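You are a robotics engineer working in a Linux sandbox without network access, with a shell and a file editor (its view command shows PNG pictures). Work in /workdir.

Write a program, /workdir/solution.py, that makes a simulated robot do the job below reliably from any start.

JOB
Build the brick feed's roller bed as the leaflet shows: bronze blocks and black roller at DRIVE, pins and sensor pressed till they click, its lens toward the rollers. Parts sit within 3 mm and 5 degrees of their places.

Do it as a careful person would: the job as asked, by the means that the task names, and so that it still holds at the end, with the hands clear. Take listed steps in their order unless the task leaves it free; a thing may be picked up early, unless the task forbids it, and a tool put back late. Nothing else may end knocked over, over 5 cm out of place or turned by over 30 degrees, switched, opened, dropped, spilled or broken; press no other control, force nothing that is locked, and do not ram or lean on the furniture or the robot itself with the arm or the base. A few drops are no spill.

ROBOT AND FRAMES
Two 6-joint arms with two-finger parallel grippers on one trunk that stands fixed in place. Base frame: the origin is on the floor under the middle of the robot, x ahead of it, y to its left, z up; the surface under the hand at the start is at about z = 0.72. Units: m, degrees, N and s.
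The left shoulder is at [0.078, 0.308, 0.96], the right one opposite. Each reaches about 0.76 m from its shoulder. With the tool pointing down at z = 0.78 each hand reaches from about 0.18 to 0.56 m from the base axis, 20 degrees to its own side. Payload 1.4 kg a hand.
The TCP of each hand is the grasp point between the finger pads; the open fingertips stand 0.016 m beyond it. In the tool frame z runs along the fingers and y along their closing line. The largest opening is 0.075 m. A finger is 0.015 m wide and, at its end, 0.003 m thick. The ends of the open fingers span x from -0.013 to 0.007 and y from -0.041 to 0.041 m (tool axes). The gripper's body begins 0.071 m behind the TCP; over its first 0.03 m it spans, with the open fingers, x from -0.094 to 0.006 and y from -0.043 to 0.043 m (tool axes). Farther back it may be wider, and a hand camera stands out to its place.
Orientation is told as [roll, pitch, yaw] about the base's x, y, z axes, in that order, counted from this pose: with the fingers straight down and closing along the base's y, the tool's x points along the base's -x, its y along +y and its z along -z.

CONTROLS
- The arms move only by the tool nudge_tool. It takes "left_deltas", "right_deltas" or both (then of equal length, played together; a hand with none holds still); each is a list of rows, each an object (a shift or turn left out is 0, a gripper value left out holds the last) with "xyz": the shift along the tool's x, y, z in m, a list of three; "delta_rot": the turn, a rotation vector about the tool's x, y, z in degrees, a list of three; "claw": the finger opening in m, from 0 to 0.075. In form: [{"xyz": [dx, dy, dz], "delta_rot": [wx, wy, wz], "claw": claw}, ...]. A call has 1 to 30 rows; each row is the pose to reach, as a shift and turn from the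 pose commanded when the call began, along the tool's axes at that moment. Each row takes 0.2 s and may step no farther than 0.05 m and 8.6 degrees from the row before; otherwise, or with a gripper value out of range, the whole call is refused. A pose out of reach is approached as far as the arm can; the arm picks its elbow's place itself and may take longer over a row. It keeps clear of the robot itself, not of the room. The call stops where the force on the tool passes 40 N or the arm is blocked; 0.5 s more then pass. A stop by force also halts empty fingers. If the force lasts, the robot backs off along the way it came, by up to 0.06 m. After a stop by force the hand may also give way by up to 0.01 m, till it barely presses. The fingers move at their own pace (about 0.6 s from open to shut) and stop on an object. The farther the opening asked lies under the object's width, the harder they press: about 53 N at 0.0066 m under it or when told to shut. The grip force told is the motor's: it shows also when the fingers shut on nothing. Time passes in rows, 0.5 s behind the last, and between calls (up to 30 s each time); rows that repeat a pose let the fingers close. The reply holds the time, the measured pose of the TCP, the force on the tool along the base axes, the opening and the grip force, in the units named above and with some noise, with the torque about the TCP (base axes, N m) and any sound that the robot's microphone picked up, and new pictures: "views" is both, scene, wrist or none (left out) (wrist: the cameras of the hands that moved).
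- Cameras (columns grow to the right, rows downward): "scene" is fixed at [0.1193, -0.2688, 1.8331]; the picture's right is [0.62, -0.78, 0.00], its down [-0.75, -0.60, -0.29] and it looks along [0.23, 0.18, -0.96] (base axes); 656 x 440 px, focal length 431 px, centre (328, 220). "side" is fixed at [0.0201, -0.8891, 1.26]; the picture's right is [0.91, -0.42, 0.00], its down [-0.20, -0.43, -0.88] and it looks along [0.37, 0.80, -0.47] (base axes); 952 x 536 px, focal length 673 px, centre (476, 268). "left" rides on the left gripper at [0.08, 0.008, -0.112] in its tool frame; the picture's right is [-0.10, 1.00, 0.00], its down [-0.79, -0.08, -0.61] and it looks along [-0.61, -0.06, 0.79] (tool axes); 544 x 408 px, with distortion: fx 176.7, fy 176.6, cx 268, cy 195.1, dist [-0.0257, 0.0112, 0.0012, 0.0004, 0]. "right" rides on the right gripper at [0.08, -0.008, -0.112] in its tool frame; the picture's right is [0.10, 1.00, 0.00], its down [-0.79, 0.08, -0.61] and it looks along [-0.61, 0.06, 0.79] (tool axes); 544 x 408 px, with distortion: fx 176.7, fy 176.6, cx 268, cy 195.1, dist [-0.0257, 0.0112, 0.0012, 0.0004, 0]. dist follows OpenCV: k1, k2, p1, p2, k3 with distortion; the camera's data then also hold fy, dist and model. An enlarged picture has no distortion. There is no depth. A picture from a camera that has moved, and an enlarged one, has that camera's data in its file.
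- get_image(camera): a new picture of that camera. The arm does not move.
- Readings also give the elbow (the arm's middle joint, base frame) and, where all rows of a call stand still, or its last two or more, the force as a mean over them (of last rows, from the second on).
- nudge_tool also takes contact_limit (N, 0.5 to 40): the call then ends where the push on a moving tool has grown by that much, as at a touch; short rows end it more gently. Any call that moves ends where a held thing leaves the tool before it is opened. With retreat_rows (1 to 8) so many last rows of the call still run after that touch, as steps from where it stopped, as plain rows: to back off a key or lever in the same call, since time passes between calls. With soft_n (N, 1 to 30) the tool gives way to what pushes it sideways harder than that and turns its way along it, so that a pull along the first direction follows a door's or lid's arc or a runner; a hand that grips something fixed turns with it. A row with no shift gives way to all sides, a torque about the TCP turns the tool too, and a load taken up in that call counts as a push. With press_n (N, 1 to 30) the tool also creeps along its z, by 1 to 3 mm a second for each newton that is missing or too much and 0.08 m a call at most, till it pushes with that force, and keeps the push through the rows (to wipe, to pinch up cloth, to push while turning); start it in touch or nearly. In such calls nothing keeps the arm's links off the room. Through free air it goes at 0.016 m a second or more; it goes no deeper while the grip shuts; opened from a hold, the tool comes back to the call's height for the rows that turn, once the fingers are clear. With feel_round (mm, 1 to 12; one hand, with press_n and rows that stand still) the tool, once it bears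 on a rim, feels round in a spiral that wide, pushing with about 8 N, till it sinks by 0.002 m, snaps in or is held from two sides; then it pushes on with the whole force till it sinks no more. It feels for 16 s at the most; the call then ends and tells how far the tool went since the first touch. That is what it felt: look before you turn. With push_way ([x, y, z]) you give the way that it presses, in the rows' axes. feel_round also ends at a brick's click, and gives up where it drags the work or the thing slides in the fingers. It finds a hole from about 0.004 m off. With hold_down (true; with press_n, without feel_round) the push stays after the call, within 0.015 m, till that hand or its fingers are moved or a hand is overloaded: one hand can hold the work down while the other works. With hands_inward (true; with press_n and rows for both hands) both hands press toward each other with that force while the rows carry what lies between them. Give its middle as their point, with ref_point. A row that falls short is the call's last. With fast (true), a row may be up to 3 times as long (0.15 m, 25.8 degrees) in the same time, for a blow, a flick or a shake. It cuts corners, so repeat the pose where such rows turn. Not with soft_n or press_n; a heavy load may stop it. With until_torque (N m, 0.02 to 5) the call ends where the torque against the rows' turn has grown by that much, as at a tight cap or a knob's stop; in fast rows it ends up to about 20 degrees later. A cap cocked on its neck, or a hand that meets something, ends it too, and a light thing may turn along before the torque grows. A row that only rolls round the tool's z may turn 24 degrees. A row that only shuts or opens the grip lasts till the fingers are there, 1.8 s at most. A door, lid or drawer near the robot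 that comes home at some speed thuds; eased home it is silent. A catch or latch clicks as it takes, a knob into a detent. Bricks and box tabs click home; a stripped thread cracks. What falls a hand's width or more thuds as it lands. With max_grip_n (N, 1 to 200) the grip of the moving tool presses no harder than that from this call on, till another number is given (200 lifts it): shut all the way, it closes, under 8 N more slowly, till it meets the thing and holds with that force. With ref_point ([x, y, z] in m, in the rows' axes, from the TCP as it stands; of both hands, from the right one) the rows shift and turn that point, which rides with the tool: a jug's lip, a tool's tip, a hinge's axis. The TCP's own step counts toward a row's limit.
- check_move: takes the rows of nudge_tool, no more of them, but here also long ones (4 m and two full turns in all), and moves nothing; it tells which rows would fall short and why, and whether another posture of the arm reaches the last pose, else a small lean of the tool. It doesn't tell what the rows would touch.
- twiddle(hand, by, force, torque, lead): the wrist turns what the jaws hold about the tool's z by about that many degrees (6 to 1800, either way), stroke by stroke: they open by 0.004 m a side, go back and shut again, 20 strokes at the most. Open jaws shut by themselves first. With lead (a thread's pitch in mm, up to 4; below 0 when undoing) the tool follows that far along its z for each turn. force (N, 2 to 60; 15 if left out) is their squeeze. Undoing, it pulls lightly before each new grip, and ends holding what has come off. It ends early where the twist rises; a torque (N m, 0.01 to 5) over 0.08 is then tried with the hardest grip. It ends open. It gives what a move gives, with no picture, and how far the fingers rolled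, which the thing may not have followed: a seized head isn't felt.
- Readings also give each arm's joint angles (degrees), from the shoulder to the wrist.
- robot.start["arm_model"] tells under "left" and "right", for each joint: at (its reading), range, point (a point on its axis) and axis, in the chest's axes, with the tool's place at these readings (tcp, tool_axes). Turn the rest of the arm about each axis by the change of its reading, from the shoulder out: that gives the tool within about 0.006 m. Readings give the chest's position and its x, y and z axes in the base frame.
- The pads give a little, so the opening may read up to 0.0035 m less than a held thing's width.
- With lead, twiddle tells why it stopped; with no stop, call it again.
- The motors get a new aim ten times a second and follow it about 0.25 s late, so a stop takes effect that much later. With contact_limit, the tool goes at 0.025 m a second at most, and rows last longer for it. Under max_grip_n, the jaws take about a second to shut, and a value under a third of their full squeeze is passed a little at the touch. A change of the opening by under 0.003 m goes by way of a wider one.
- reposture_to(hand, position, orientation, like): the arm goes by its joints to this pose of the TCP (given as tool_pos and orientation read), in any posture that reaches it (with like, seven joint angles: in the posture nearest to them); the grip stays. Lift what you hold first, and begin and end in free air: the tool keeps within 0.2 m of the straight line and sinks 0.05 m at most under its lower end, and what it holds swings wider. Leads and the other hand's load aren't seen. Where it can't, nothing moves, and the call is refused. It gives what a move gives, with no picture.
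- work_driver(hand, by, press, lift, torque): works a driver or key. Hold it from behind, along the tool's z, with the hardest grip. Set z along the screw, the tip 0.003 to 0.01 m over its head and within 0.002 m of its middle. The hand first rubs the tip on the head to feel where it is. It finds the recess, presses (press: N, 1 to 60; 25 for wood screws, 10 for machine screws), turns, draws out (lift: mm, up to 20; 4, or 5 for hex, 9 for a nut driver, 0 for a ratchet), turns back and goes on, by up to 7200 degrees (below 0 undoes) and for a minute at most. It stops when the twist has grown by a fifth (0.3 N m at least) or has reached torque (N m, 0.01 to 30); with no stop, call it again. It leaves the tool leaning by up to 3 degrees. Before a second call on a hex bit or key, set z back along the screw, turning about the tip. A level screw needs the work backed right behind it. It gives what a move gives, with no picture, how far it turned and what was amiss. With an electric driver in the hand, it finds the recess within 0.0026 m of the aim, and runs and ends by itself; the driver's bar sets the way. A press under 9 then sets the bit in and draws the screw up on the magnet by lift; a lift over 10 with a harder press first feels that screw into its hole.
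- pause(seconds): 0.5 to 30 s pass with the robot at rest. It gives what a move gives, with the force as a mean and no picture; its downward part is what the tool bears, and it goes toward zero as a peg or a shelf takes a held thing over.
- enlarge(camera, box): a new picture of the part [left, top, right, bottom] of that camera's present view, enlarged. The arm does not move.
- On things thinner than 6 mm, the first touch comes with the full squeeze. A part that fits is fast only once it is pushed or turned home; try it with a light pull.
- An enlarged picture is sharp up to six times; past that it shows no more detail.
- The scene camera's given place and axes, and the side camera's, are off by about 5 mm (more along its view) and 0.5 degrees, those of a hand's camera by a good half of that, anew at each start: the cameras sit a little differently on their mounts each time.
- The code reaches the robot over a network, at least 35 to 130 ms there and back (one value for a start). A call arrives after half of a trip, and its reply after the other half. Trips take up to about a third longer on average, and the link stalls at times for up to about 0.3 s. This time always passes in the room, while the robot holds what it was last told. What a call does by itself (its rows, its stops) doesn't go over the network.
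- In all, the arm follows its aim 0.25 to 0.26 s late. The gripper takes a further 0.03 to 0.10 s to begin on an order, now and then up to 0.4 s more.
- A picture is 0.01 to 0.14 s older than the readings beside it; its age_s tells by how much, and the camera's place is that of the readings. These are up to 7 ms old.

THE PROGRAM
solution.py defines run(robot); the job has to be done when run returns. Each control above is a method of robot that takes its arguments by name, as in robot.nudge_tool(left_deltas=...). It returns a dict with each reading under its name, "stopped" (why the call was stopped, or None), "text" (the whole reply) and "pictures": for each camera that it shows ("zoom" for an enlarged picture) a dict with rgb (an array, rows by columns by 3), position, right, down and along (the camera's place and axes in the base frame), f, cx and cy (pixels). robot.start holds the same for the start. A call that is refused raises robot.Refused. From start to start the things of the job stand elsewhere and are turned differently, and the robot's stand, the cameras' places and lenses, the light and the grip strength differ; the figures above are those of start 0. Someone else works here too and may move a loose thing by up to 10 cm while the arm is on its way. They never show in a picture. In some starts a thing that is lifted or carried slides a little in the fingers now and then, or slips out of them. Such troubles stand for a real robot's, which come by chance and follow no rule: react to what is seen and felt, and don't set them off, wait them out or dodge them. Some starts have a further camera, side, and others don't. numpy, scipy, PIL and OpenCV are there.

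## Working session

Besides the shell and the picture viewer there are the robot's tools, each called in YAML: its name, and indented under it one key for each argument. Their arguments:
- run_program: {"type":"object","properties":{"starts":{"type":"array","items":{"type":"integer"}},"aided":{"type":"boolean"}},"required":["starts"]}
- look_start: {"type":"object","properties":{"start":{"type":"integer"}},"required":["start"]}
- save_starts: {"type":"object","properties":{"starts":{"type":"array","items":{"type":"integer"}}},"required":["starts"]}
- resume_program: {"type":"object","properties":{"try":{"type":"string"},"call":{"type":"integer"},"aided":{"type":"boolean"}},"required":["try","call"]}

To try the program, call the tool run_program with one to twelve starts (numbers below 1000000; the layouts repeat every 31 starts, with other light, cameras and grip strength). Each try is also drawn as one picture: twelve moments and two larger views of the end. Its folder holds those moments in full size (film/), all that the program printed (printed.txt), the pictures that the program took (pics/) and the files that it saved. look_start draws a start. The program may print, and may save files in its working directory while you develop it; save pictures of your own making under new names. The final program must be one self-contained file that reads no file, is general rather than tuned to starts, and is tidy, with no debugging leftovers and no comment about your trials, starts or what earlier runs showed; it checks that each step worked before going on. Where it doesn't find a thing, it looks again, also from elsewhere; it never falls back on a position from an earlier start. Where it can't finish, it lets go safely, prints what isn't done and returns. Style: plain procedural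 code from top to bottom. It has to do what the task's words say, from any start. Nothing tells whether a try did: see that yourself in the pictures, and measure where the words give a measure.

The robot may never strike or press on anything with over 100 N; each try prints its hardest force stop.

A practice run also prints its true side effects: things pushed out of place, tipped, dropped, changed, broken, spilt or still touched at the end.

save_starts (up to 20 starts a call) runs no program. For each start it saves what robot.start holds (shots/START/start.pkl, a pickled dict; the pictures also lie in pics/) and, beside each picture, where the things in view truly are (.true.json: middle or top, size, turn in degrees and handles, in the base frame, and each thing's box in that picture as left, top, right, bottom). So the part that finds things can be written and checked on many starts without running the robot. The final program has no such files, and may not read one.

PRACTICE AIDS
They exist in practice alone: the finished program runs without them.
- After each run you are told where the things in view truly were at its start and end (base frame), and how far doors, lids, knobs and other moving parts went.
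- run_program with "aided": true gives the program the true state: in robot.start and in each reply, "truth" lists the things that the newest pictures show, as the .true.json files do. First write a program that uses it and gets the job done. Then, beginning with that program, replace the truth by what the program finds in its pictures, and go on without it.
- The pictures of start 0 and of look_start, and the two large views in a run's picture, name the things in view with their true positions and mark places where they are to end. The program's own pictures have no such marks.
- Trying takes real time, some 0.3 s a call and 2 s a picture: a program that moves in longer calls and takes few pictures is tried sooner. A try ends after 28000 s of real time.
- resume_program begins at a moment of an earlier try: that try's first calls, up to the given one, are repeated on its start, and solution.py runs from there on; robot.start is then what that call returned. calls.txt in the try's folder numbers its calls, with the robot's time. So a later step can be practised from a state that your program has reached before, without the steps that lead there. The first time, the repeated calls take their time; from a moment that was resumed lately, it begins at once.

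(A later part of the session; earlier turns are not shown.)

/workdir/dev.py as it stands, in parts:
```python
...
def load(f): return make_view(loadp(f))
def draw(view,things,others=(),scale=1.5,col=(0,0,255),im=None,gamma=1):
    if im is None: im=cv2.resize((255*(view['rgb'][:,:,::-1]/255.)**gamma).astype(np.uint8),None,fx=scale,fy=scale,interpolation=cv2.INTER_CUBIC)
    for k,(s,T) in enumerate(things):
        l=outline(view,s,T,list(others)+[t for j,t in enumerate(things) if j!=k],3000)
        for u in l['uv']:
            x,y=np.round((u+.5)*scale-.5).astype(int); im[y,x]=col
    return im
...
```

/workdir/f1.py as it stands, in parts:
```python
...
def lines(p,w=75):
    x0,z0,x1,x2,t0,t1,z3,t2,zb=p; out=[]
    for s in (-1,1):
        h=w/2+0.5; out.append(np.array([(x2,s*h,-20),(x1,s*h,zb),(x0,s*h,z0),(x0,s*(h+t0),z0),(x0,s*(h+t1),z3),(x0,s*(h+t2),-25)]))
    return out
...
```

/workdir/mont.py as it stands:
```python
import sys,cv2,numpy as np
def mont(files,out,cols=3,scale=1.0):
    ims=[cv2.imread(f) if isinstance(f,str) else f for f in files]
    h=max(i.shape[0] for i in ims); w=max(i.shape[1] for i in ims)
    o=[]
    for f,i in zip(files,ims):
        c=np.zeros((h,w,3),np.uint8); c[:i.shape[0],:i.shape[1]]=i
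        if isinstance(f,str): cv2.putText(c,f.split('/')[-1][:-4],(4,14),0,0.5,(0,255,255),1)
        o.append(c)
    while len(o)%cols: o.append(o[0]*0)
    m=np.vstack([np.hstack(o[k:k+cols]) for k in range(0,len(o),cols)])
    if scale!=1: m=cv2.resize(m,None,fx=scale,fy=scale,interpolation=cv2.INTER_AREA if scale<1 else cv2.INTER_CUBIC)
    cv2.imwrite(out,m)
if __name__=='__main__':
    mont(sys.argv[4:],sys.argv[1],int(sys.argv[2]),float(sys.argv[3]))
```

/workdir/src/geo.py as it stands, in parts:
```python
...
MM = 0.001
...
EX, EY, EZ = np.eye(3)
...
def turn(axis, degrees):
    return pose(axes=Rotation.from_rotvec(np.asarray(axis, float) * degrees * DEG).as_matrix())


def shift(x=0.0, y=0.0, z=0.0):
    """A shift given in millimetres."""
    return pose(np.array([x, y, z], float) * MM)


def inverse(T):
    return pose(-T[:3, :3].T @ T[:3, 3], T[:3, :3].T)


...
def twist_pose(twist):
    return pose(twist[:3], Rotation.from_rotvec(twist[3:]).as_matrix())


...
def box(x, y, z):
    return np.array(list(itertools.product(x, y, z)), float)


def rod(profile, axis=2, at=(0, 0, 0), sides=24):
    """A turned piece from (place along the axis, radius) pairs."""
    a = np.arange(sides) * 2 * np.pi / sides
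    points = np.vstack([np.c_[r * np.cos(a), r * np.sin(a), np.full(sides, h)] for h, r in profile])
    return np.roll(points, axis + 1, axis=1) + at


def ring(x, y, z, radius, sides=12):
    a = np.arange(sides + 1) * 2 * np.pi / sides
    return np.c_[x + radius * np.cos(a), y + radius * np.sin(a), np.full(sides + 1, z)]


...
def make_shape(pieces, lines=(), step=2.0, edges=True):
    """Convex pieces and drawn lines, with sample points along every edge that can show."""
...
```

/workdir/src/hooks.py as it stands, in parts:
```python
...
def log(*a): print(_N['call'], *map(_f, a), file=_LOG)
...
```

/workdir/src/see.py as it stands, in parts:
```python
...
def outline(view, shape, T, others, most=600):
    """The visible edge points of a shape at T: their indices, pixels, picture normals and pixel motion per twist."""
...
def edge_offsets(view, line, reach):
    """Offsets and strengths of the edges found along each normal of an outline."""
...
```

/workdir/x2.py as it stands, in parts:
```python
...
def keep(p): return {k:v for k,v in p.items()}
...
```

```bash
cd /workdir; f(){ grep -v "  see" runs/013_start$1/log.txt | awk -v a=$2 -v b=$3 '$1>=a && $1<=b' | sed 's/stops so far[^|]*|//; s/  */ /g' | cut -c1-150; }; f 8 262 279; f 13 262 277;  f 13 40 53; f 16 176 188; grep -h "heard" runs/013_*/log.txt | sed 's/.*heard/heard/' | cut -c1-40 | sort | uniq -c
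```

```text
265 hover [ 0.5 0. 26.4] F [ 0. -0.1 0. ] turn [ 0.2 -0.2 0.1]
266 down [-0.5 -0.1 19.9] F [-0.9 0.5 1.5]
267 push 14 [-0. -0. -1.] -> [ 1.9 -1.5 19.4] F [-1.6 0.3 2.9]
268 push 18.50 [-1.1 0.9 -0.3] -> [ 1.7 -1.7 20.1] F [2.2 0.5 2.2]
269 push 14 [-0.3 0.2 -1. ] -> [ 1.9 -1.9 19.5] F [-0.4 0. 3.3]
270 push 18.50 [-1.5 1.5 -0.3] -> [ 2. -0.9 20. ] F [ 1.3 -0.8 2.9]
271 push 14 [-0.3 0.3 -1. ] -> [ 1.8 -2. 19.9] F [-0.4 0.4 3.2]
272 push 18.50 [-1.9 2.1 -0.3] -> [-2.1 -0.3 17.2] F [ 2.5 -2.3 1.6]
273 push 14 [-0.3 0.3 -1. ] -> [-1.7 -1.5 14.4] F [-2.2 -1.3 2.1]
274 push 0.00 [-0. -0. -1.] -> [-0.3 -3. 7.5] F [-1.7 0.9 4.8]
275 in at [ 0.5 -3.7 7.7] turn [-2.5 -0.8 -0.2]
276 push 7.68 [-0. -0. -3.] -> [ 0.4 -4.1 6.8] F [-1. -0.5 3.6]
277 push 6.75 [-0. -0. -6.] -> [ 0.1 -3.6 3.8] F [1.3 1. 7.3]
278 push 3.81 [ -0. -0. -10.] -> [-0.1 -2.6 1.3] F [-0.4 0.4 12.1]
279 > nudge_tool l {} F [1. 0.2 0.1] w 14.90 g 35.90 STOP heard: snap | stopped in row 5 (left hand): the arm was blocked; the commanded pose is now t
279 MISHAP stopped in row 5 (left hand): the arm was blocked; the commanded pose is now the measured one
265 hover [ 0.3 -0.4 26.8] F [-1.2 0.4 0.6] turn [ 0.1 -0.1 0. ]
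266 down [-0.3 -0.1 17.9] F [-2.4 0.9 1.2]
267 push 14 [-0. -0. -1.] -> [-0.7 -0.5 12.5] F [-2.4 0.3 0.6]
268 push 1.83 [-0. -0. -1.] -> [-1.3 -1.3 9.8] F [-2.7 2. 3.9]
269 in at [-0.5 -1.9 9. ] turn [-1.7 0.4 -0.1]
270 push 8.98 [-0. -0. -3.] -> [-1.8 -2.5 8. ] F [ 1.9 -0.4 3.9]
271 push 8.03 [-0. -0. -6.] -> [-2. -1.2 1.6] F [-1.5 0.4 4.8]
272 push 1.63 [ -0. -0. -10.] -> [-1.4 -0.3 0.5] F [-0.9 0.4 11. ]
273 push 0.49 [ -0. -0. -14.] -> [-1.5 0.4 -0.8] F [-0.6 -0.1 14.1]
274 push -0.79 [ -0. -0. -18.] -> [-1.5 1.1 -2.9] F [-1. -0.4 18.8]
275 > nudge_tool l {} F [ 1.1 -0.1 -0.2] w 14.90 g 32.30 STOP stopped in row 5 (left hand): the arm was blocked; the commanded pose is now the measure
275 MISHAP stopped in row 5 (left hand): the arm was blocked; the commanded pose is now the measured one
276 > nudge_tool l {'contact_limit': 30} F [ 5.9 -3.7 -7.2] w 14.90 g 32.10 stops so far: 4
277 Traceback (most recent call last):
277 end 1003.27
44 hover [-0.5 -0.1 17.3] F [-2. -1.5 0.4] turn [ 0.2 0.1 -0. ]
45 down [ 2.2 0.5 11.4] F [-0.4 1. 3.5]
46 > nudge_tool r {} F [-1.1 -0.2 -0.7] w 19.40 g 32.50 heard: snap
46 push 5 [-0. -0. -1.] -> [-0.5 -0. 2. ] F [-1.1 -0.2 -0.7]
47 push 0 [-0. -0. -1.] -> [-0.3 0. 1.7] F [-3.8 -0.7 2.5]
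48 in at [ 0.7 -0. 2.3] turn [-0.4 -0.6 -0.2]
49 push 2.31 [-0. -0. -3.] -> [ 0.3 -1.8 1.6] F [-4.6 -1.9 3.1]
50 push 1.57 [-0. -0. -6.] -> [ 0.4 -1.8 0.6] F [ 0.3 -0.1 9.2]
51 push 0.62 [ -0. -0. -10.] -> [-0.4 -2.1 -1.3] F [-1.8 -0.1 12.6]
52 push -1.30 [ -0. -0. -14.] -> [-2.6 -2.6 -3.5] F [-1.2 0.8 14.7]
53 > nudge_tool r {} F [-1.2 0.5 3.2] w 19.40 g 33.10 STOP stopped in row 5 (right hand): the arm was blocked; the commanded pose is now the measured 
53 MISHAP stopped in row 5 (right hand): the arm was blocked; the commanded pose is now the measured one
178 hover [-0.8 0.4 17.6] F [-2. 0.3 -0.7] turn [0.1 0.2 0.1]
179 down [ 0.6 -1.1 7. ] F [ 0.7 0.7 -0.7]
180 push 5 [-0. -0. -1.] -> [-0.6 -0.4 3.8] F [-1. -0.2 0.4]
181 push 0 [-0. -0. -1.] -> [-0.1 -1. 2.9] F [-1.8 -0.1 1.6]
182 in at [-1.1 -0.3 2.3] turn [ 0.8 0.2 -0.9]
183 > nudge_tool r {} F [1.9 1.4 3.9] w 19.50 g 33.30 heard: snap | stops so far: 2
183 push 2.31 [-0. -0. -3.] -> [-1.3 0.9 1.5] F [1.9 1.4 3.9]
184 push 1.47 [-0. -0. -6.] -> [-1.5 1.1 1. ] F [-0.3 -0.1 6.3]
185 push 0.95 [ -0. -0. -10.] -> [-1.8 1.8 0. ] F [-2.9 -0.4 10.7]
186 push 0.05 [ -0. -0. -14.] -> [-2.8 1.6 -0.9] F [-1.2 -1.6 16.2]
187 push -0.85 [ -0. -0. -18.] -> [-4.5 2.3 -2.2] F [-0.3 -0.8 20.1]
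188 > nudge_tool r {} F [1.7 0.4 3.7] w 19.50 g 33.60 STOP stopped in row 5 (right hand): the arm was blocked; the commanded pose is now the measured 
188 MISHAP stopped in row 5 (right hand): the arm was blocked; the commanded pose is now the measured one
      4 heard: pop | stops so far: 1
      5 heard: pop | stops so far: 2
      6 heard: pop | stops so far: 3
      1 heard: pop | stops so far: 4
      4 heard: snap
      5 heard: snap | stops so far: 1
      5 heard: snap | stops so far: 2
      1 heard: snap | stops so far: 3
      1 heard: snap | stops so far: 3 | stopped 
      1 heard: snap | stops so far: 4 | stopped 
```

```bash
cd /workdir; grep -h -B1 -A1 "heard: snap" runs/013_*/log.txt | grep -v "  see\|^--" | sed 's/stops so far[^|]*//; s/> nudge_tool . {} F//; s/  */ /g' | cut -c1-70 | paste - - - | cut -c1-200; python - <<'EOF'
import pickle
R=pickle.load(open('/workdir/runs/013_start13/raw.pkl','rb'))[0]
r=[x for x in R if x[0]==46][0]; print({k:v for k,v in r[3].items() if k!='text'}.keys()); print(r[3]['text'][-300:])
EOF
```

```text
242 push 6.62 [-0. -0. -6.] -> [ 0.3 -4.9 4.8] F [-0.6 1.1 6.9]	243 [ 1.6 -1.8 -0.2] w 14.60 g 37.80 STOP heard: snap | | stopped in r	243 MISHAP stopped in row 5 (left hand): the arm was blocked; the
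80 push 4.16 [-0. -0. -6.] -> [1. 1.9 1.5] F [-1.1 -0.7 7.9]	81 [-1.8 -1.3 12.2] w 19.30 g 33.90 heard: snap	81 push 1.55 [ -0. -0. -10.] -> [-0.5 3. -0.9] F [-1.8 -1.3 12.2]
131 in at [ 4.7 -0. 4.7] turn [ 0.6 -4.7 0.3]	132 [-4.9 -1. 2.2] w 19.10 g 33.60 heard: snap | 	132 push 4.72 [-0. -0. -3.] -> [ 2. -1. 2.2] F [-4.9 -1. 2.2]
180 push 5 [-0. -0. -1.] -> [0.7 1.2 5.3] F [ 0.1 -0.2 0.1]	181 [-3.4 -1.8 1.2] w 19.10 g 33.90 heard: snap | 	181 push 0 [-0. -0. -1.] -> [0.7 1.6 0.1] F [-3.4 -1.8 1.2]
45 down [ 2.2 0.5 11.4] F [-0.4 1. 3.5]	46 [-1.1 -0.2 -0.7] w 19.40 g 32.50 heard: snap	46 push 5 [-0. -0. -1.] -> [-0.5 -0. 2. ] F [-1.1 -0.2 -0.7]
104 push 3.63 [-0. -0. -3.] -> [-1.3 0.7 3.1] F [-2.4 -1. 1.4]	105 [0.1 1. 7. ] w 19.00 g 36.40 heard: snap | 	105 push 3.11 [-0. -0. -6.] -> [-1.5 1.2 1.2] F [0.1 1. 7. ]
158 push 5 [-0. -0. -1.] -> [-1.2 0.1 1.5] F [-3.1 -1.7 2.1]	159 [1.1 0.2 0.6] w 19.20 g 36.80 heard: snap | 	159 push 0 [-0. -0. -1.] -> [-0.6 0. 1. ] F [1.1 0.2 0.6]
134 in at [ 2. -0.9 1.5] turn [ 0.1 -0.4 -0.5]	135 [-4. 0.7 3.4] w 19.40 g 37.60 heard: snap | 	135 push 1.49 [-0. -0. -3.] -> [ 2.1 -0.9 0.7] F [-4. 0.7 3.4]
182 in at [-1.1 -0.3 2.3] turn [ 0.8 0.2 -0.9]	183 [1.9 1.4 3.9] w 19.50 g 33.30 heard: snap | 	183 push 2.31 [-0. -0. -3.] -> [-1.3 0.9 1.5] F [1.9 1.4 3.9]
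47 push 5 [-0.3 -0.3 -1. ] -> [ 1.7 -0.8 6.1] F [-0.2 -1.2 1.9]	48 [-1.1 -0.8 -0.7] w 19.20 g 33.00 heard: snap	48 push 0 [-0. -0. -1.] -> [ 2.9 -1.4 -1. ] F [-1.1 -0.8 -0.7]
98 in at [3.3 0.3 4.4] turn [-0.4 0.3 -0.4]	99 [-0.8 0.6 5.5] w 19.40 g 38.10 heard: snap | 	99 push 4.36 [-0. -0. -3.] -> [ 3. -0.3 2.3] F [-0.8 0.6 5.5]
146 in at [ 0.9 -0.8 2.8] turn [ 0.2 0.6 -1.4]	147 [1.5 1.2 4.6] w 19.30 g 37.80 heard: snap | 	147 push 2.82 [-0. -0. -3.] -> [ 0.5 -0.4 0.8] F [1.5 1.2 4.6]
276 push -0.58 [ -0. -0. -10.] -> [-0.3 0.1 -3.7] F [ 0.9 -1. 10.3]	277 [ 1.2 -1.3 14. ] w 14.60 g 33.80 heard: snap | 	277 push -3.65 [ -0. -0. -14.] -> [-0.6 0.9 -9.4] F [ 1.2 -1.3 14. ]
63 push 5 [-0. -0. -1.] -> [ 0.1 -0.4 3.8] F [-1. -0.2 0.5]	64 [-3.7 -2.2 2.1] w 19.20 g 40.50 heard: snap	64 push 0 [-0. -0. -1.] -> [ 0.6 -0.2 1.4] F [-3.7 -2.2 2.1]
111 push 5 [-0. -0. -1.] -> [0.4 0.2 3.2] F [ 0.2 -0.6 0.5]	112 [0.6 1.1 1.9] w 18.90 g 40.50 heard: snap | 	112 push 0 [-0. -0. -1.] -> [0.5 0.3 1.5] F [0.6 1.1 1.9]
160 in at [ 2.6 -0.6 2.5] turn [-0.3 -0.8 0. ]	161 [-2.3 -1.1 4. ] w 19.10 g 40.00 heard: snap | 	161 push 2.45 [-0. -0. -3.] -> [ 2.2 -0.8 1.2] F [-2.3 -1.1 4. ]
278 push 3.81 [ -0. -0. -10.] -> [-0.1 -2.6 1.3] F [-0.4 0.4 12.1]	279 [1. 0.2 0.1] w 14.90 g 35.90 STOP heard: snap | | stopped in row 5	279 MISHAP stopped in row 5 (left hand): the arm was blocked; 
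dict_keys(['stopped', 'time', 'left_tool_pos', 'left_orientation', 'left_force', 'left_ft_torque', 'left_width', 'left_grip_force', 'left_joint angles', 'left_elbow', 'right_tool_pos', 'right_orientation', 'right_force', 'right_ft_torque', 'right_width', 'right_grip_force', 'right_joint angles', 'right_elbow', "right joints allow a turn about the tool's z of", 'chest position', 'chest axes', 'heard'])
ht_grip_force: 32.5
right_joint angles: [15.1, 55.8, 0.0, 64.2, 26.3, 96.7, 13.9]
right_elbow: [0.2906, -0.2382, 1.1078]
right joints allow a turn about the tool's z of: [100.0, -130.0]
chest position: [-0.0, 0.0001, 0.9601]
chest axes: [[1.0, 0.0, 0.0], [0.0, 1.0, 0.0], [0.0, 0.0, 1.0]]
heard: snap
```

```bash
cd /workdir; f(){ grep -v "  see" runs/013_start$1/log.txt | awk -v a=$2 -v b=$3 '$1>=a && $1<=b' | sed 's/stops so far[^|]*|//; s/  */ /g' | cut -c1-150; }; f 5 86 139; f 5 190 229;  f 7 200 249
```

```text
87 PUT right 0.41 [70. 30. 59.8 4.7 4.7 89.9] q [ 19.1 53.6 78.5 1.7 102.2 13.7]
92 hover [ 3.4 -0.2 32.5] F [-1.2 0.3 0.1] turn [-0. -0.1 0.1]
93 down [ 3.5 0.1 26. ] F [ 0.2 -1.1 0.1]
94 push 24.50 [-0.7 -0. -0.3] -> [ 3.9 2.1 26.6] F [2.2 0.8 0.2]
95 push 20 [-0.4 -0. -1. ] -> [ 4. 0.6 25.1] F [0. 0. 3.2]
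96 push 24.50 [-1.4 -0.1 -0.3] -> [ 2.9 1.9 25.6] F [-0.2 0. 1.3]
97 push 20 [-0.4 -0. -1. ] -> [ 3.2 0.6 24.7] F [-2.5 -0.8 4.7]
98 push 24.50 [-2.1 -0.2 -0.3] -> [ 2.7 2.6 25.8] F [3.8 1.1 2.4]
99 push 20 [-0.4 -0. -1. ] -> [ 3.1 0.6 25. ] F [-1.9 -1. 3.3]
100 push 24.50 [-2.8 -0.2 -0.3] -> [ 1.7 2.8 25.2] F [1.2 0.8 1.7]
101 push 20 [-0.4 -0. -1. ] -> [ 3. -0.2 25.2] F [-1.3 0.4 3.5]
102 stuck at [ 3.2 -0.4 25.4] turn [ 0.2 -0.4 -0.2]
102 PUT right 0.57 [70. 30. 59.8 4.7 4.7 89.9] q [ 19.1 53.2 80.3 -1.1 102.6 13.6]
105 hover [ 3.6 -0. 29.4] F [2.2 1.4 0.1] turn [ 0. 0. -0.2]
106 down [ 3.8 -0.6 26.4] F [ 0.1 0.7 -0.5]
107 push 24.50 [-0.7 0.1 -0.3] -> [ 1.6 1.1 24.5] F [1.5 0.4 1.2]
108 push 20 [-0.4 0. -1. ] -> [ 2.2 0.1 24.1] F [-0.6 0. 2.9]
109 push 24.50 [-1.4 -0. -0.3] -> [ 1.9 1.4 24.6] F [1.2 0.5 1.9]
110 push 20 [-0.4 -0. -1. ] -> [ 1.3 0.3 23.9] F [-2.4 -0.7 3.1]
111 push 24.50 [-2.1 -0.1 -0.3] -> [ 0.7 1.2 24.2] F [1.4 0.3 2.2]
112 push 20 [-0.4 -0. -1. ] -> [ 1.1 0. 23.8] F [-0.6 -0.2 3.7]
113 push 24.50 [-2.8 0. -0.3] -> [ 0.4 1.4 23.8] F [0.4 0.6 2.1]
114 push 20 [-0.4 0. -1. ] -> [ 1.5 -0.7 23.7] F [-1.4 0.1 3.3]
115 stuck at [ 2.3 -1.2 25.4] turn [ 0.1 -0.5 -0.3]
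115 PUT right 0.72 [70. 30. 59.8 4.7 4.7 89.9] q [ 19.1 53.1 80.4 -1.2 102.5 13.7]
120 hover [ 3.7 -0. 31.9] F [-0.7 0.1 0.7] turn [0. 0.2 0.1]
121 down [ 4.8 -0.5 24.7] F [-0.3 0.2 1. ]
122 push 24.50 [-0.7 0. -0.3] -> [ 4.2 2.1 25.7] F [2.4 0.3 0.7]
123 push 20 [-0.4 0. -1. ] -> [ 4.3 0.7 24.1] F [-0.8 -0.6 4.4]
124 push 24.50 [-1.4 -0.1 -0.3] -> [ 3.6 1.4 24.9] F [ 0.5 -0.6 1.5]
125 push 20 [-0.4 -0. -1. ] -> [ 3.8 0.7 24.2] F [ 0. -0.3 3.5]
126 push 24.50 [-2.1 -0.2 -0.3] -> [ 3.3 1.6 24.4] F [2. 0.2 2. ]
127 push 20 [-0.4 -0. -1. ] -> [ 4. 0.1 24.2] F [-1.4 -0.8 3. ]
128 push 24.50 [-2.8 -0. -0.3] -> [ 3. 2.5 24.7] F [2.5 0.5 3.1]
129 push 20 [-0.4 -0. -1. ] -> [ 3.7 -0.4 24.4] F [-1.9 0.4 2.9]
130 stuck at [ 4.5 -0.5 25.5] turn [ 0.2 -0.6 -0.1]
130 PUT right 0.87 [70. 30. 59.8 4.7 4.7 89.9] q [ 19.1 53.2 80.1 -0.8 102.6 13.7]
134 hover [ 1.3 -0.7 31.7] F [ 1.9 0.8 -0.1] turn [-0.1 0.3 0. ]
135 down [ 1. -0.6 26.4] F [0.4 0.4 0.1]
136 push 24.50 [-0.7 0.1 -0.3] -> [-2.3 0.5 23.2] F [2.4 0. 0.4]
137 push 20 [-0.4 0. -1. ] -> [-2.6 0.3 19.5] F [-1.1 -1.7 0.5]
138 push 15.91 [-0. -0. -1.] -> [-2.3 -0.2 16.9] F [ 1.1 -0.2 1.8]
139 in at [-1.4 -0.4 17.2] turn [-0. -0.3 -0.2]
196 grasp miss [-0.3 0.3 -0.4 -0. 0.1 0.1]
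197 > nudge_tool l {'max_grip_n': 40} F [-1. 0.5 -0.2] w 18.00 g 37.50 
199 PUT left 0.38 [-70. 30. 59.8 -4.7 -4.7 89.9] q [ 37.2 57.6 73.7 2.5 53.2 -37.8]
204 hover [-1.9 0.3 32.6] F [-0.4 -0.1 0.4] turn [-0.1 -0. 0.1]
205 down [-1.8 -1.2 26.2] F [-0.6 0.2 -0.2]
206 push 24.50 [ 0.7 0.1 -0.3] -> [ 2.2 1.5 24.5] F [-3.3 1.1 0.9]
207 push 20 [ 0.4 0.1 -1. ] -> [ 0.9 0.4 23.6] F [-0.5 1.4 2. ]
208 push 24.50 [ 1.4 -0.1 -0.3] -> [ 3. 1.5 25.2] F [-1.9 0.8 -1.1]
209 push 20 [ 0.4 -0. -1. ] -> [ 0.6 -0.2 23.5] F [-0.1 1.7 3.3]
210 push 24.50 [ 2.1 0.1 -0.3] -> [ 3.8 2.1 25.8] F [-1.2 0.1 -0.3]
211 push 20 [ 0.4 0. -1. ] -> [-0.4 -0.7 23.1] F [-2.5 3.5 4.1]
212 push 24.50 [ 2.8 0.3 -0.3] -> [ 4. 2.5 25. ] F [-3.1 1.1 -0.2]
213 push 20 [ 0.4 0. -1. ] -> [ 0.3 -0.3 23.3] F [-0.8 2.4 2.8]
214 stuck at [-0.4 -1.6 23.5] turn [-1. 0.1 -1.4]
214 PUT left 0.50 [-70. 30. 59.8 4.7 4.7 89.9] q [ 35.7 65.2 55.9 19.7 48.3 -32.8]
219 hover [ 2.8 -0.4 30.4] F [ 2.4 -1.1 -1.4] turn [-0.1 0.1 -0. ]
220 down [ 3.8 -0.5 28.3] F [-0.6 0.9 0.5]
221 push 24.50 [-0.7 0. -0.3] -> [-0.1 -1.7 25.9] F [ 1.4 -0.2 0.8]
222 push 20 [-0.4 0. -1. ] -> [-0.6 -0.7 23.7] F [0.4 1.3 2.1]
223 push 24.50 [-1.4 0.2 -0.3] -> [-2.9 -1.7 24.5] F [-0.3 0.1 1. ]
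224 push 20 [-0.4 0.1 -1. ] -> [-2.1 -0.8 23.6] F [-0.2 0.5 2.6]
225 push 24.50 [-2. 0.6 -0.3] -> [-3.3 -1.4 24.5] F [0.5 1.2 1.3]
226 push 20 [-0.4 0.1 -1. ] -> [-2.1 -1. 23.5] F [-1. 1.8 2.9]
227 push 24.50 [-2.6 0.9 -0.3] -> [-3.3 -1.7 24.5] F [ 2.9 -1.1 1.8]
228 push 20 [-0.4 0.1 -1. ] -> [-2.1 -0.5 23.4] F [0. 0.4 2.3]
229 stuck at [-0.6 0.8 24.2] turn [-0.3 0.4 -0.3]
229 PUT left 0.53 [-70. 30. 59.8 -4.7 -4.7 89.9] q [ 37.7 57.2 74.9 -0.3 54.9 -34.8]
200 > nudge_tool r {'max_grip_n': 40} F [-3.9 -4. 1.3] w 17.90 g 40.30 
202 PUT right 0.54 [ 70. -30. 59.8 -4.7 -4.7 89.9] q [ -3.3 67.6 46.6 63.5 45.3 -95.1]
211 hover [-3.6 0.3 31.5] F [ 1.5 -1.1 -0.8] turn [0.1 0.1 0.1]
212 down [-1.4 0.5 26.6] F [-0.2 0.1 0.3]
213 push 24.50 [ 0.7 -0.1 -0.3] -> [ 2.2 -0.6 26.7] F [-2.5 0.5 -0.5]
214 push 20 [ 0.4 -0. -1. ] -> [ 5.2 -0.9 26.1] F [0. 0.1 2.1]
215 push 24.50 [-0.2 1.4 -0.3] -> [-3.8 6.1 25.3] F [ 0. -0.2 -0.3]
216 push 20 [-0.1 0.4 -1. ] -> [-3.8 3.2 23.7] F [-3. 1.2 2. ]
217 push 24.50 [ 2. -0.7 -0.3] -> [16.5 -4.5 32. ] F [-3. 0.8 -0.2]
218 push 20 [ 0.4 -0.1 -1. ] -> [ 9.1 -2.5 26.3] F [2.2 0. 3. ]
219 push 24.50 [-2.4 1.4 -0.3] -> [-14.1 8.2 23.4] F [ 0.7 -1.5 1.8]
220 push 20 [-0.3 0.2 -1. ] -> [-13. 5.4 22.9] F [-5.3 1.1 1.7]
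221 stuck at [-12.9 7.4 24.3] turn [ 1.7 3.3 -0.1]
221 PUT right 0.70 [ 70. -30. 59.8 -4.7 -4.7 89.9] q [ -4.5 67.9 47.7 62.1 42.3 -94.6]
225 hover [-3.5 -0.2 30.7] F [ 0.3 -1.4 -0.2] turn [-0.2 -0.1 -0.1]
226 down [-1.8 -0.7 25.8] F [-3.8 1.1 -0.8]
227 push 24.50 [ 0.7 0.1 -0.3] -> [ 7.1 -1.2 27.8] F [-1.7 0.9 -0.2]
228 push 20 [ 0.4 0. -1. ] -> [ 6.8 -1.1 25.8] F [-1. -0.5 1.3]
229 push 24.50 [-1.2 0.7 -0.3] -> [-9.9 4.4 23.1] F [-1.4 -0.5 0.6]
230 push 20 [-0.3 0.2 -1. ] -> [-8.8 3.6 21.5] F [-0.3 -0.7 3.6]
231 push 15.91 [-0. -0. -1.] -> [-8.3 4.3 21.7] F [ 1.5 -1.2 1.6]
232 stuck at [-8.1 2.9 23.1] turn [ 1. 0. -0.]
232 PUT right 0.85 [ 70. -30. 59.8 -4.7 -4.7 89.9] q [ -5.3 68. 48.9 60.7 38.6 -93.9]
239 hover [-0.2 -0.5 30.2] F [ 1.4 -0.5 -0.4] turn [ 0. -0.1 -0.3]
240 down [-0.2 -0.5 22.8] F [-1.2 0.4 2.1]
241 push 24.50 [ 0.7 0.1 -0.3] -> [-0. -0.2 22.8] F [-1.9 0.4 1.3]
242 push 20 [ 0.4 0. -1. ] -> [-0.2 -0.7 22.4] F [-1.6 0.6 3.4]
243 push 24.50 [ 1.4 0.1 -0.3] -> [ 1.1 -0.3 23.5] F [ 0. -1.3 1. ]
244 push 20 [ 0.4 0. -1. ] -> [ 0.1 0. 22.2] F [-2.7 -0.3 3.3]
245 push 24.50 [ 2.1 -0. -0.3] -> [ 1.3 -0.6 23.3] F [-2.3 -0.3 0.1]
246 push 20 [ 0.4 -0. -1. ] -> [ 0.5 0.1 22.3] F [-1.7 -0.2 4.2]
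247 push 24.50 [ 2.8 -0. -0.3] -> [ 1.6 -1. 23.4] F [-6.8 1.7 0.5]
248 push 20 [ 0.4 -0. -1. ] -> [ 0.3 0.1 22.5] F [-2.8 -0.3 3.7]
249 stuck at [ 0.7 0.4 23.8] turn [ 0.6 0.4 -0.9]
249 PUT right 1.00 [ 70. -30. 59.8 -4.7 -4.7 89.9] q [ -5.3 67.9 49.1 60.6 38.6 -93.9]
```

```bash
cd /workdir; R=runs/013_start5; Q=runs/013_start7; ls $R | grep -E "o0(199|20|21|229|25)" | tr '\n' ' '; python mont.py pics/a.png 3 1 $R/o0199_*block.jpg $R/o0214_*block.jpg $R/o0229_*block.jpg $Q/o0202_*block.jpg $Q/o0249_*block.jpg $Q/o0302_*block.jpg
```

```text
o0199_3_block.jpg o0201_4_frame.jpg o0201_5_block.jpg o0203_6_frame.jpg o0203_7_block.jpg o0214_8_frame.jpg o0214_9_block.jpg o0216_0_frame.jpg o0216_1_block.jpg o0229_2_frame.jpg o0229_3_block.jpg o0257_0_frame.jpg o0257_1_block.jpg o0259_2_frame.jpg o0259_3_block.jpg 
```

View /workdir/pics/a.png

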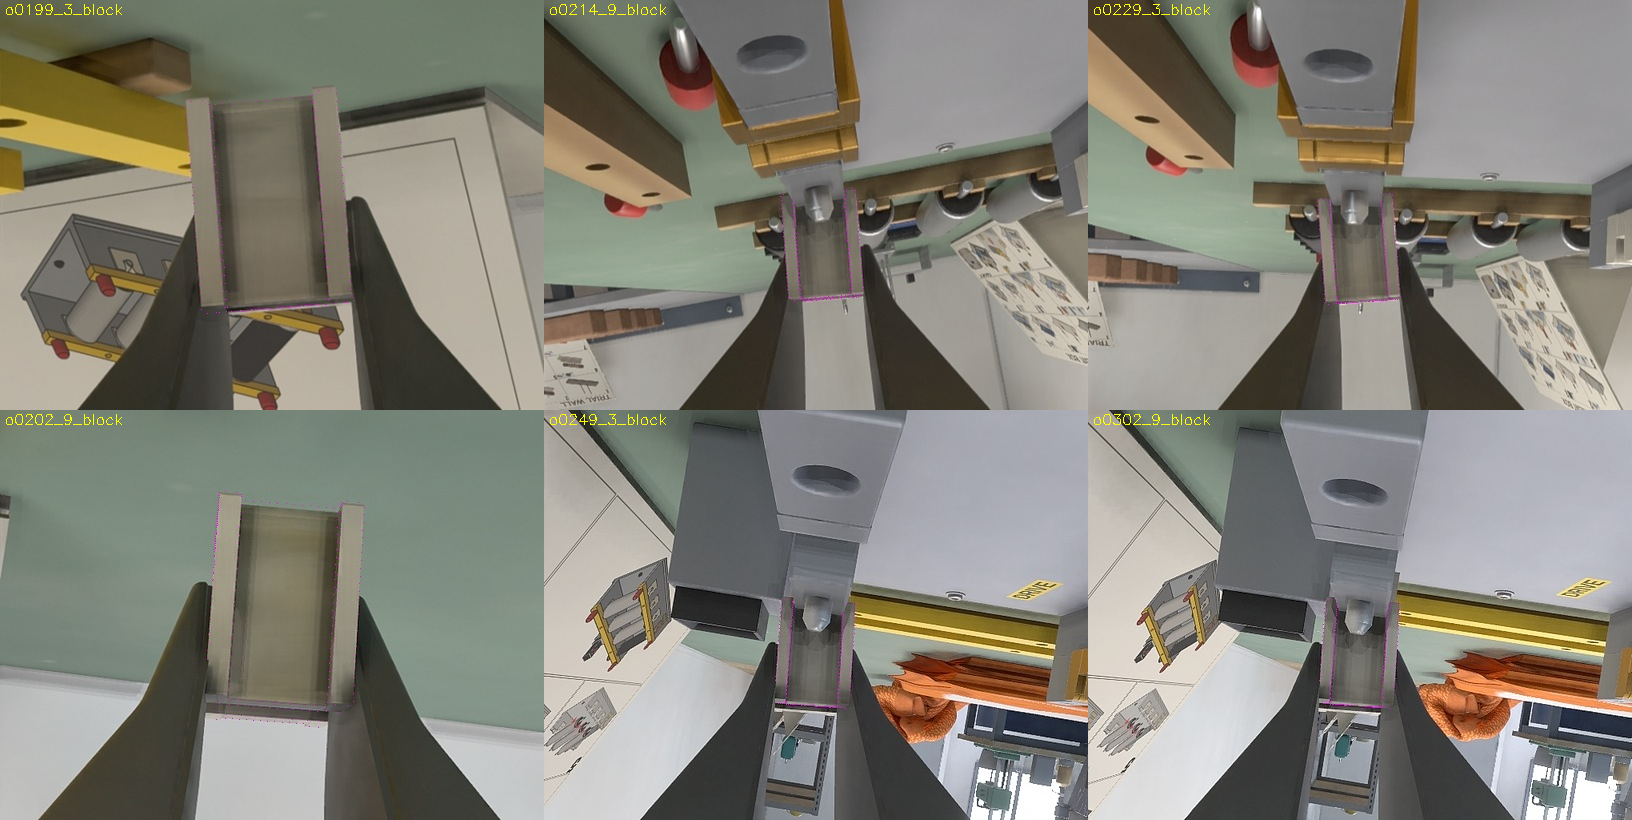

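```bash
cd /workdir; cat fitdims.py; ls runs/013_start5/pics | sed -n 1,3p; ls runs/013_start5/pics | tail -3;  ls runs/013_start5/pics | wc -l; python - <<'EOF'
import json,glob
seen={}
for f in glob.glob('/workdir/shots/*/pics/*.true.json'):
    d=json.load(open(f))
    for t in (d if isinstance(d,list) else d.get('things',d)):
        seen.setdefault(t['name'],set()).add(tuple(t.get('size',())))
for k,v in seen.items(): print(k,list(v)[:4])
EOF
```

```text
exec(open('src/geo.py').read()); exec(open('src/see.py').read())
import json,pickle
def load(f):
    c=json.load(open(f[:-4]+'.json')); c['rgb']=cv2.imread(f)[:,:,::-1].copy(); return make_view(c)
def draw(view,things,others=(),scale=1.5,col=(0,0,255),im=None):
    if im is None: im=cv2.resize(view['rgb'][:,:,::-1].copy(),None,fx=scale,fy=scale,interpolation=cv2.INTER_CUBIC)
    for k,(s,T) in enumerate(things):
        l=outline(view,s,T,list(others)+[t for j,t in enumerate(things) if j!=k],3000)
        for u in l['uv']:
            x,y=np.round((u+.5)*scale-.5).astype(int); im[y,x]=col
    return im
def pfit(views,build,P,free,T0s,sig=(6,4,3,2,1.5,1,1),step=2.0,planar=False):
    """fit dims (shared) and one pose per group; views: list of (view,group)"""
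    P=dict(P); Ts=dict(T0s); groups=sorted(Ts)
    for s in sig:
        sh=make_shape(*build(P),step=step)
        pcs,lines=build(P); V=np.vstack(list(pcs)+list(lines))*MM
        dV=[(np.vstack(sum(map(list,build({**P,k:P[k]+0.01})),[]))*MM-V)/0.01 for k in free]
        # motion of sample: from the nearest collinear vertices
        D=np.zeros((len(sh['points']),3,len(free)))
        for i,(p,t) in enumerate(zip(sh['points'],sh['tangent'])):
            r=V-p; al=r@t; on=np.linalg.norm(r-al[:,None]*t,axis=1)<1e-7
            a=np.flatnonzero(on&(al>0)); b=np.flatnonzero(on&(al<0))
            a=a[np.argmin(al[a])]; b=b[np.argmax(al[b])]; w=-al[b]/(al[a]-al[b])
            for j in range(len(free)): D[i,:,j]=w*dV[j][a]+(1-w)*dV[j][b]
        n=6*len(groups)+len(free); rows=[]
        for v,g in views:
            l=outline(v,sh,Ts[g],[],2500); off,st=edge_offsets(v,l,int(3*s)+1)
            J=np.zeros((len(off),n)); k=6*groups.index(g)
            m=np.einsum('ni,nij->nj',l['normal'],l['motion']); J[:,k:k+6]=m
            J[:,6*len(groups):]=np.einsum('ni,nij->nj',m[:,:3],D[l['index']])
            rows.append((J,off,st))
        J,off,st=[np.vstack(x) for x in zip(*rows)]
        x=np.zeros(n); pr=np.r_[np.tile([1/.01**2]*3+[1/.03**2]*3,len(groups)),np.full(len(free),1/1.**2)]
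        for it in range(10):
            w=st*np.exp(-0.5*((off-(J@x)[:,None])/s)**2); W=w.sum(1); y=(w*off).sum(1)/(W+1e-9); W=W/(W+0.15)/s**2
            x=np.linalg.solve(J.T@(J*W[:,None])+np.diag(pr),J.T@(W*y))
        for k,g in enumerate(groups): Ts[g]=Ts[g]@twist_pose(x[6*k:6*k+6])
        for j,k in enumerate(free): P[k]+=x[6*len(groups)+j]
        print(s,'inl',np.round((W*s*s>0.4).mean(),2),{k:round(float(P[k]),2) for k in free})
    return P,Ts,make_shape(*build(P),step=step/2)
def frame(P):
    g=type('G',(),P)
    pcs=[box((-g.px,g.px),(-g.py,g.py),(0,g.pz))]; lines=[]
    for s in (-1,1):
        x=(s*g.wx-g.t/2,s*g.wx+g.t/2)
        pcs.append(box(x,(-g.L,g.L),(g.pz,g.sb)))
        for y0,y1,c0,c1 in [(-g.L,-g.s2-g.sw/2,0,1),(-g.s2+g.sw/2,-g.s1-g.sw/2,1,1),(-g.s1+g.sw/2,g.s1-g.sw/2,1,1),(g.s1+g.sw/2,g.s2-g.sw/2,1,1),(g.s2+g.sw/2,g.L,1,0)]:
            pcs.append(np.vstack([box(x,(y0,y1),(g.sb,g.H-g.cz)),box(x,(y0+c0*g.cy,y1-c1*g.cy),(g.H,))]))
        for e in (-1,1):
            lines.append(ring(s*g.wx,e*g.hy,g.H,g.hr))
            pcs.append(rod([(g.H,g.dr),(g.d1,g.dr),(g.d2,g.dr2)],at=(s*g.wx,e*g.dy,0),sides=12))
    pcs.append(box((g.q0,g.q1),(-g.qy,g.qy),(0,g.qz)))
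    pcs.append(box((g.k0,g.k1),(-g.ky,g.ky),(g.qz,g.kz)))
    return pcs,lines
if __name__=='__main__':
    P=dict(px=82,py=135,pz=4,wx=70,t=11.5,L=134,sb=28,s1=30,s2=90,sw=24.5,H=54,cy=1.5,cz=2,hy=122,hr=3.3,dr=3,d1=59,d2=62,dr2=1.5,dy=60,q0=78,q1=116,qy=16,qz=48,k0=87,k1=114,ky=14,kz=59)
    views=[(load(f'runs/003_start3/pics/{k:03d}_zoom.png'),0) for k in (5,6,7)]+[(load(f'runs/004_start3/pics/{k:03d}_zoom.png'),1) for k in (1,2,3)]
    T=pose((0.5187,-0.0622,0.7215))
    P1,Ts,sh=pfit(views,frame,P,[],{0:T,1:T},sig=(6,4,3))
    P,Ts,sh=pfit(views,frame,P,[k for k in P if k not in('hy',)],Ts,sig=(4,3,3,2,2,1.5,1.5,1,1,1))
    print(Ts)
    pickle.dump((P,Ts),open('frameP.pkl','wb'))
    from mont import mont
    mont([draw(v,[(sh,Ts[g])],scale=1.5 if g==0 else 1.05) for v,g in (views[0],views[1],views[3],views[5])],'pics/a.png',2)
000_left.json
000_left.png
000_right.json
784_zoom.png
798_zoom.json
798_zoom.png
390
bronze bearing block [(0.03, 0.018, 0.026)]
nylon bearing block [(0.03, 0.018, 0.026)]
drive roller [(0.036, 0.178, 0.036)]
steel roller [(0.036, 0.166, 0.036)]
keeper bar [(0.27, 0.016, 0.01)]
lock pin [(0.016, 0.016, 0.037)]
```

```bash
cd /workdir; cat > fit2.py <<'EOF'
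exec(open('dev.py').read())
def seen_of(run):
    RAW,SEEN,F=pickle.load(open(f'runs/{run}/raw.pkl','rb'))
    calls=[int(l.split()[0]) for l in open(f'runs/{run}/calls.txt') if 'enlarge' in l]
    files=sorted(glob.glob(f'runs/{run}/pics/*_zoom.png'),key=lambda f:int(os.path.basename(f).split('_')[0]))
    assert len(calls)==len(files),(len(calls),len(files)); m=dict(zip(calls,files))
    return [dict(call=c,name=n,view=v,T0=T,spread=sp,others=o,out=out,file=m[c],F=F,run=run) for c,n,v,T,sp,o,out in SEEN]
def view_of(s): return dict(s['view'],rgb=cv2.imread(s['file'])[:,:,::-1].copy(),memo={})
def param_shape(build,P,free,step):
    sh=make_shape(*build(P),step=step); pcs,lines=build(P); V=np.vstack(list(pcs)+list(lines))*MM
    dV=np.array([(np.vstack(sum(map(list,build({**P,k:P[k]+0.01})),[]))*MM-V)/0.01 for k in free]).reshape(len(free),len(V),3)
    D=np.zeros((len(sh['points']),3,len(free)))
    for i,(p,t) in enumerate(zip(sh['points'],sh['tangent'])):
        r=V-p; al=r@t; on=np.linalg.norm(r-al[:,None]*t,axis=1)<1e-7
        a=np.flatnonzero(on&(al>0)); b=np.flatnonzero(on&(al<0)); a=a[np.argmin(al[a])]; b=b[np.argmax(al[b])]; w=-al[b]/(al[a]-al[b])
        D[i]=(w*dV[:,a]+(1-w)*dV[:,b]).T
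    return sh,D
def pfit(groups,builds,P,free,sig=(3,2,1.5,1,1,1)):
    "groups: dict(view,T,items=[(build name,local pose)],others)"
    P=dict(P)
    for s in sig:
        S={k:param_shape(b,P,free,st) for k,(b,st) in builds.items()}; rows=[]
        for g in groups:
            r=[]
            for k,(name,L) in enumerate(g['items']):
                sh,D=S[name]; oth=list(g['others'])+[(S[n][0],g['T']@l) for j,(n,l) in enumerate(g['items']) if j!=k]
                l=outline(g['view'],sh,g['T']@L,oth,900)
                if len(l['uv'])<5: continue
                off,st=edge_offsets(g['view'],l,int(3*s)+1); m=np.einsum('ni,nij->nj',l['normal'],l['motion'])
                Li=inverse(L); R=Li[:3,:3]; A=np.block([[R,np.cross(Li[:3,3],R.T).T],[np.zeros((3,3)),R]])
                r.append((m@A,np.einsum('ni,nij->nj',m[:,:3],D[l['index']]),off,st))
            rows.append([np.vstack(x) for x in zip(*r)])
        x=np.zeros(len(free)); xs=[np.zeros(6) for g in groups]
        for it in range(8):
            H=np.eye(len(free))/0.5**2; b=np.zeros(len(free)); keep=[]; inl=[]
            for (A,B,off,st),xg in zip(rows,xs):
                w=st*np.exp(-0.5*((off-(A@xg+B@x)[:,None])/s)**2); W=w.sum(1); y=(w*off).sum(1)/(W+1e-9); W=W/(W+0.15)/s**2; inl.append((W*s*s>0.4).mean())
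                Haa=np.linalg.inv(A.T@(A*W[:,None])+np.diag([1/.005**2]*3+[1/.02**2]*3)); Hab=A.T@(B*W[:,None]); ba=A.T@(W*y)
                H+=B.T@(B*W[:,None])-Hab.T@Haa@Hab; b+=B.T@(W*y)-Hab.T@Haa@ba; keep.append((Haa,Hab,ba))
            x=np.linalg.solve(H,b); xs=[Haa@(ba-Hab@x) for Haa,Hab,ba in keep]
        for g,xg in zip(groups,xs): g['T']=g['T']@twist_pose(xg)
        for j,k in enumerate(free): P[k]+=x[j]
    print('inl %.2f'%np.mean(inl),{k:round(float(P[k]),2) for k in free}); return P,{k:v[0] for k,v in S.items()}
def frame(P):
    g=type('G',(),P); pcs=[box((-g.px,g.px),(-g.py,g.py),(g.p0,g.pz))]; lines=[]
    for s in (-1,1):
        x=(s*g.wx-g.t/2,s*g.wx+g.t/2); pcs.append(box(x,(-g.L,g.L),(g.pz,g.sb)))
        for y0,y1,c0,c1 in [(-g.L,-90-g.sw/2,0,1),(-90+g.sw/2,-30-g.sw/2,1,1),(-30+g.sw/2,30-g.sw/2,1,1),(30+g.sw/2,90-g.sw/2,1,1),(90+g.sw/2,g.L,1,0)]:
            pcs.append(np.vstack([box(x,(y0,y1),(g.sb,g.H-g.cz)),box(x,(y0+c0*g.cy,y1-c1*g.cy),(g.H,))]))
        for e in (-1,1):
            lines.append(ring(s*g.wx,e*g.hy,g.H,g.hr)); pcs.append(rod([(g.H,g.dr),(g.d1,g.dr),(g.d2,g.dr2)],at=(s*g.wx,e*g.dy,0),sides=12))
    pcs.append(box((g.q0,g.q1),(-g.qy,g.qy),(0,g.qz))); pcs.append(box((g.k0,g.k1),(-g.ky,g.ky),(g.qz,g.kz)))
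    return pcs,lines
def block(P):
    g=type('G',(),P); pieces=[box((-g.u,g.u),(-g.bt,g.bt),(-g.bh,g.ub))]
    for side in (-1,1):
        for end,across in ((g.core,(-g.gap,g.gap)),(g.bw,(g.gap,g.bt)),(g.bw,(-g.bt,-g.gap))):
            pieces.append(np.vstack([box((g.u*side,end*side),across,(-g.bh,g.uz)),box((g.u2*side,end*side),across,(g.bh,))]))
    return pieces,[]
P0=dict(px=82,py=135,p0=0,pz=6,wx=70,t=11.8,L=135,sb=30,sw=24.9,H=56,cy=1.4,cz=1.9,hy=122,hr=3.5,dr=2.8,d1=61,d2=64,dr2=1.5,dy=60,q0=76,q1=118,qy=14,qz=49.5,k0=88.6,k1=115.4,ky=13.4,kz=60.3,
  u=4.4,bt=9.25,bh=13,ub=-0.3,core=12.05,gap=6.4,bw=15,uz=9.5,u2=6.1)
BK=['u','bt','bh','ub','core','gap','bw','uz','u2']
def show(groups,S,n=6,cols=3,scale=1):
    mont([draw(g['view'],[(S[k],g['T']@L) for k,L in g['items']],g['others'],scale,(255,0,255),gamma=.7) for g in groups[:n]],'pics/a.png',cols)
EOF
cat > f2.py <<'EOF'
exec(open('fit2.py').read())
G=[]
for s in (5,7,9,2):
    SS=seen_of(f'013_start{s}'); seats=[int(l.split()[0]) for l in open(f'runs/013_start{s}/log.txt') if l.split()[1:2]==['seat']]
    for c in seats:
        a=[x for x in SS if x['call']==c]
        if a[-1]['name']!='block' or (s,c)==(2,143): continue
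        v=view_of(a[0]); L=inverse(a[0]['F'])@a[-1]['out'][0]; y=min((90,30,-30,-90),key=lambda y:abs(y-L[1,3]/MM))
        oth=[o for o in a[0]['others'] if o[0]['radius']>0.05 or np.linalg.norm(o[1][:3,3]-a[-1]['out'][0][:3,3])>0.02]
        G.append(dict(view=v,T=a[0]['out'][0]@shift(z=-2),items=[('frame',np.eye(4)),('block',shift(70*np.sign(L[0,3]),y,43)@turn(EZ,90))],others=oth))
print(len(G)); B={'frame':(frame,2.),'block':(block,1.)}
P,S=pfit(G,B,P0,[k for k in P0 if k not in('H','wx')],sig=(4,3,2,1.5,1,1,1))
pickle.dump(P,open('/tmp/P.pkl','wb')); show(G[::4],S)
EOF
export OMP_NUM_THREADS=1; time python f2.py
```

```text
24
inl 0.97 {'px': 81.54, 'py': 134.44, 'p0': -0.07, 'pz': 6.28, 't': 11.82, 'L': 134.56, 'sb': 29.95, 'sw': 24.76, 'cy': 1.32, 'cz': 1.91, 'hy': 121.81, 'hr': 3.55, 'dr': 2.98, 'd1': 60.74, 'd2': 63.25, 'dr2': 1.21, 'dy': 59.94, 'q0': 76.0, 'q1': 117.74, 'qy': 15.79, 'qz': 49.91, 'k0': 88.98, 'k1': 115.5, 'ky': 13.45, 'kz': 59.81, 'u': 4.27, 'bt': 9.17, 'bh': 12.73, 'ub': -0.31, 'core': 12.0, 'gap': 6.41, 'bw': 14.98, 'uz': 9.69, 'u2': 6.12}
real	0m6.391s
user	0m5.859s
sys	0m0.468s
```

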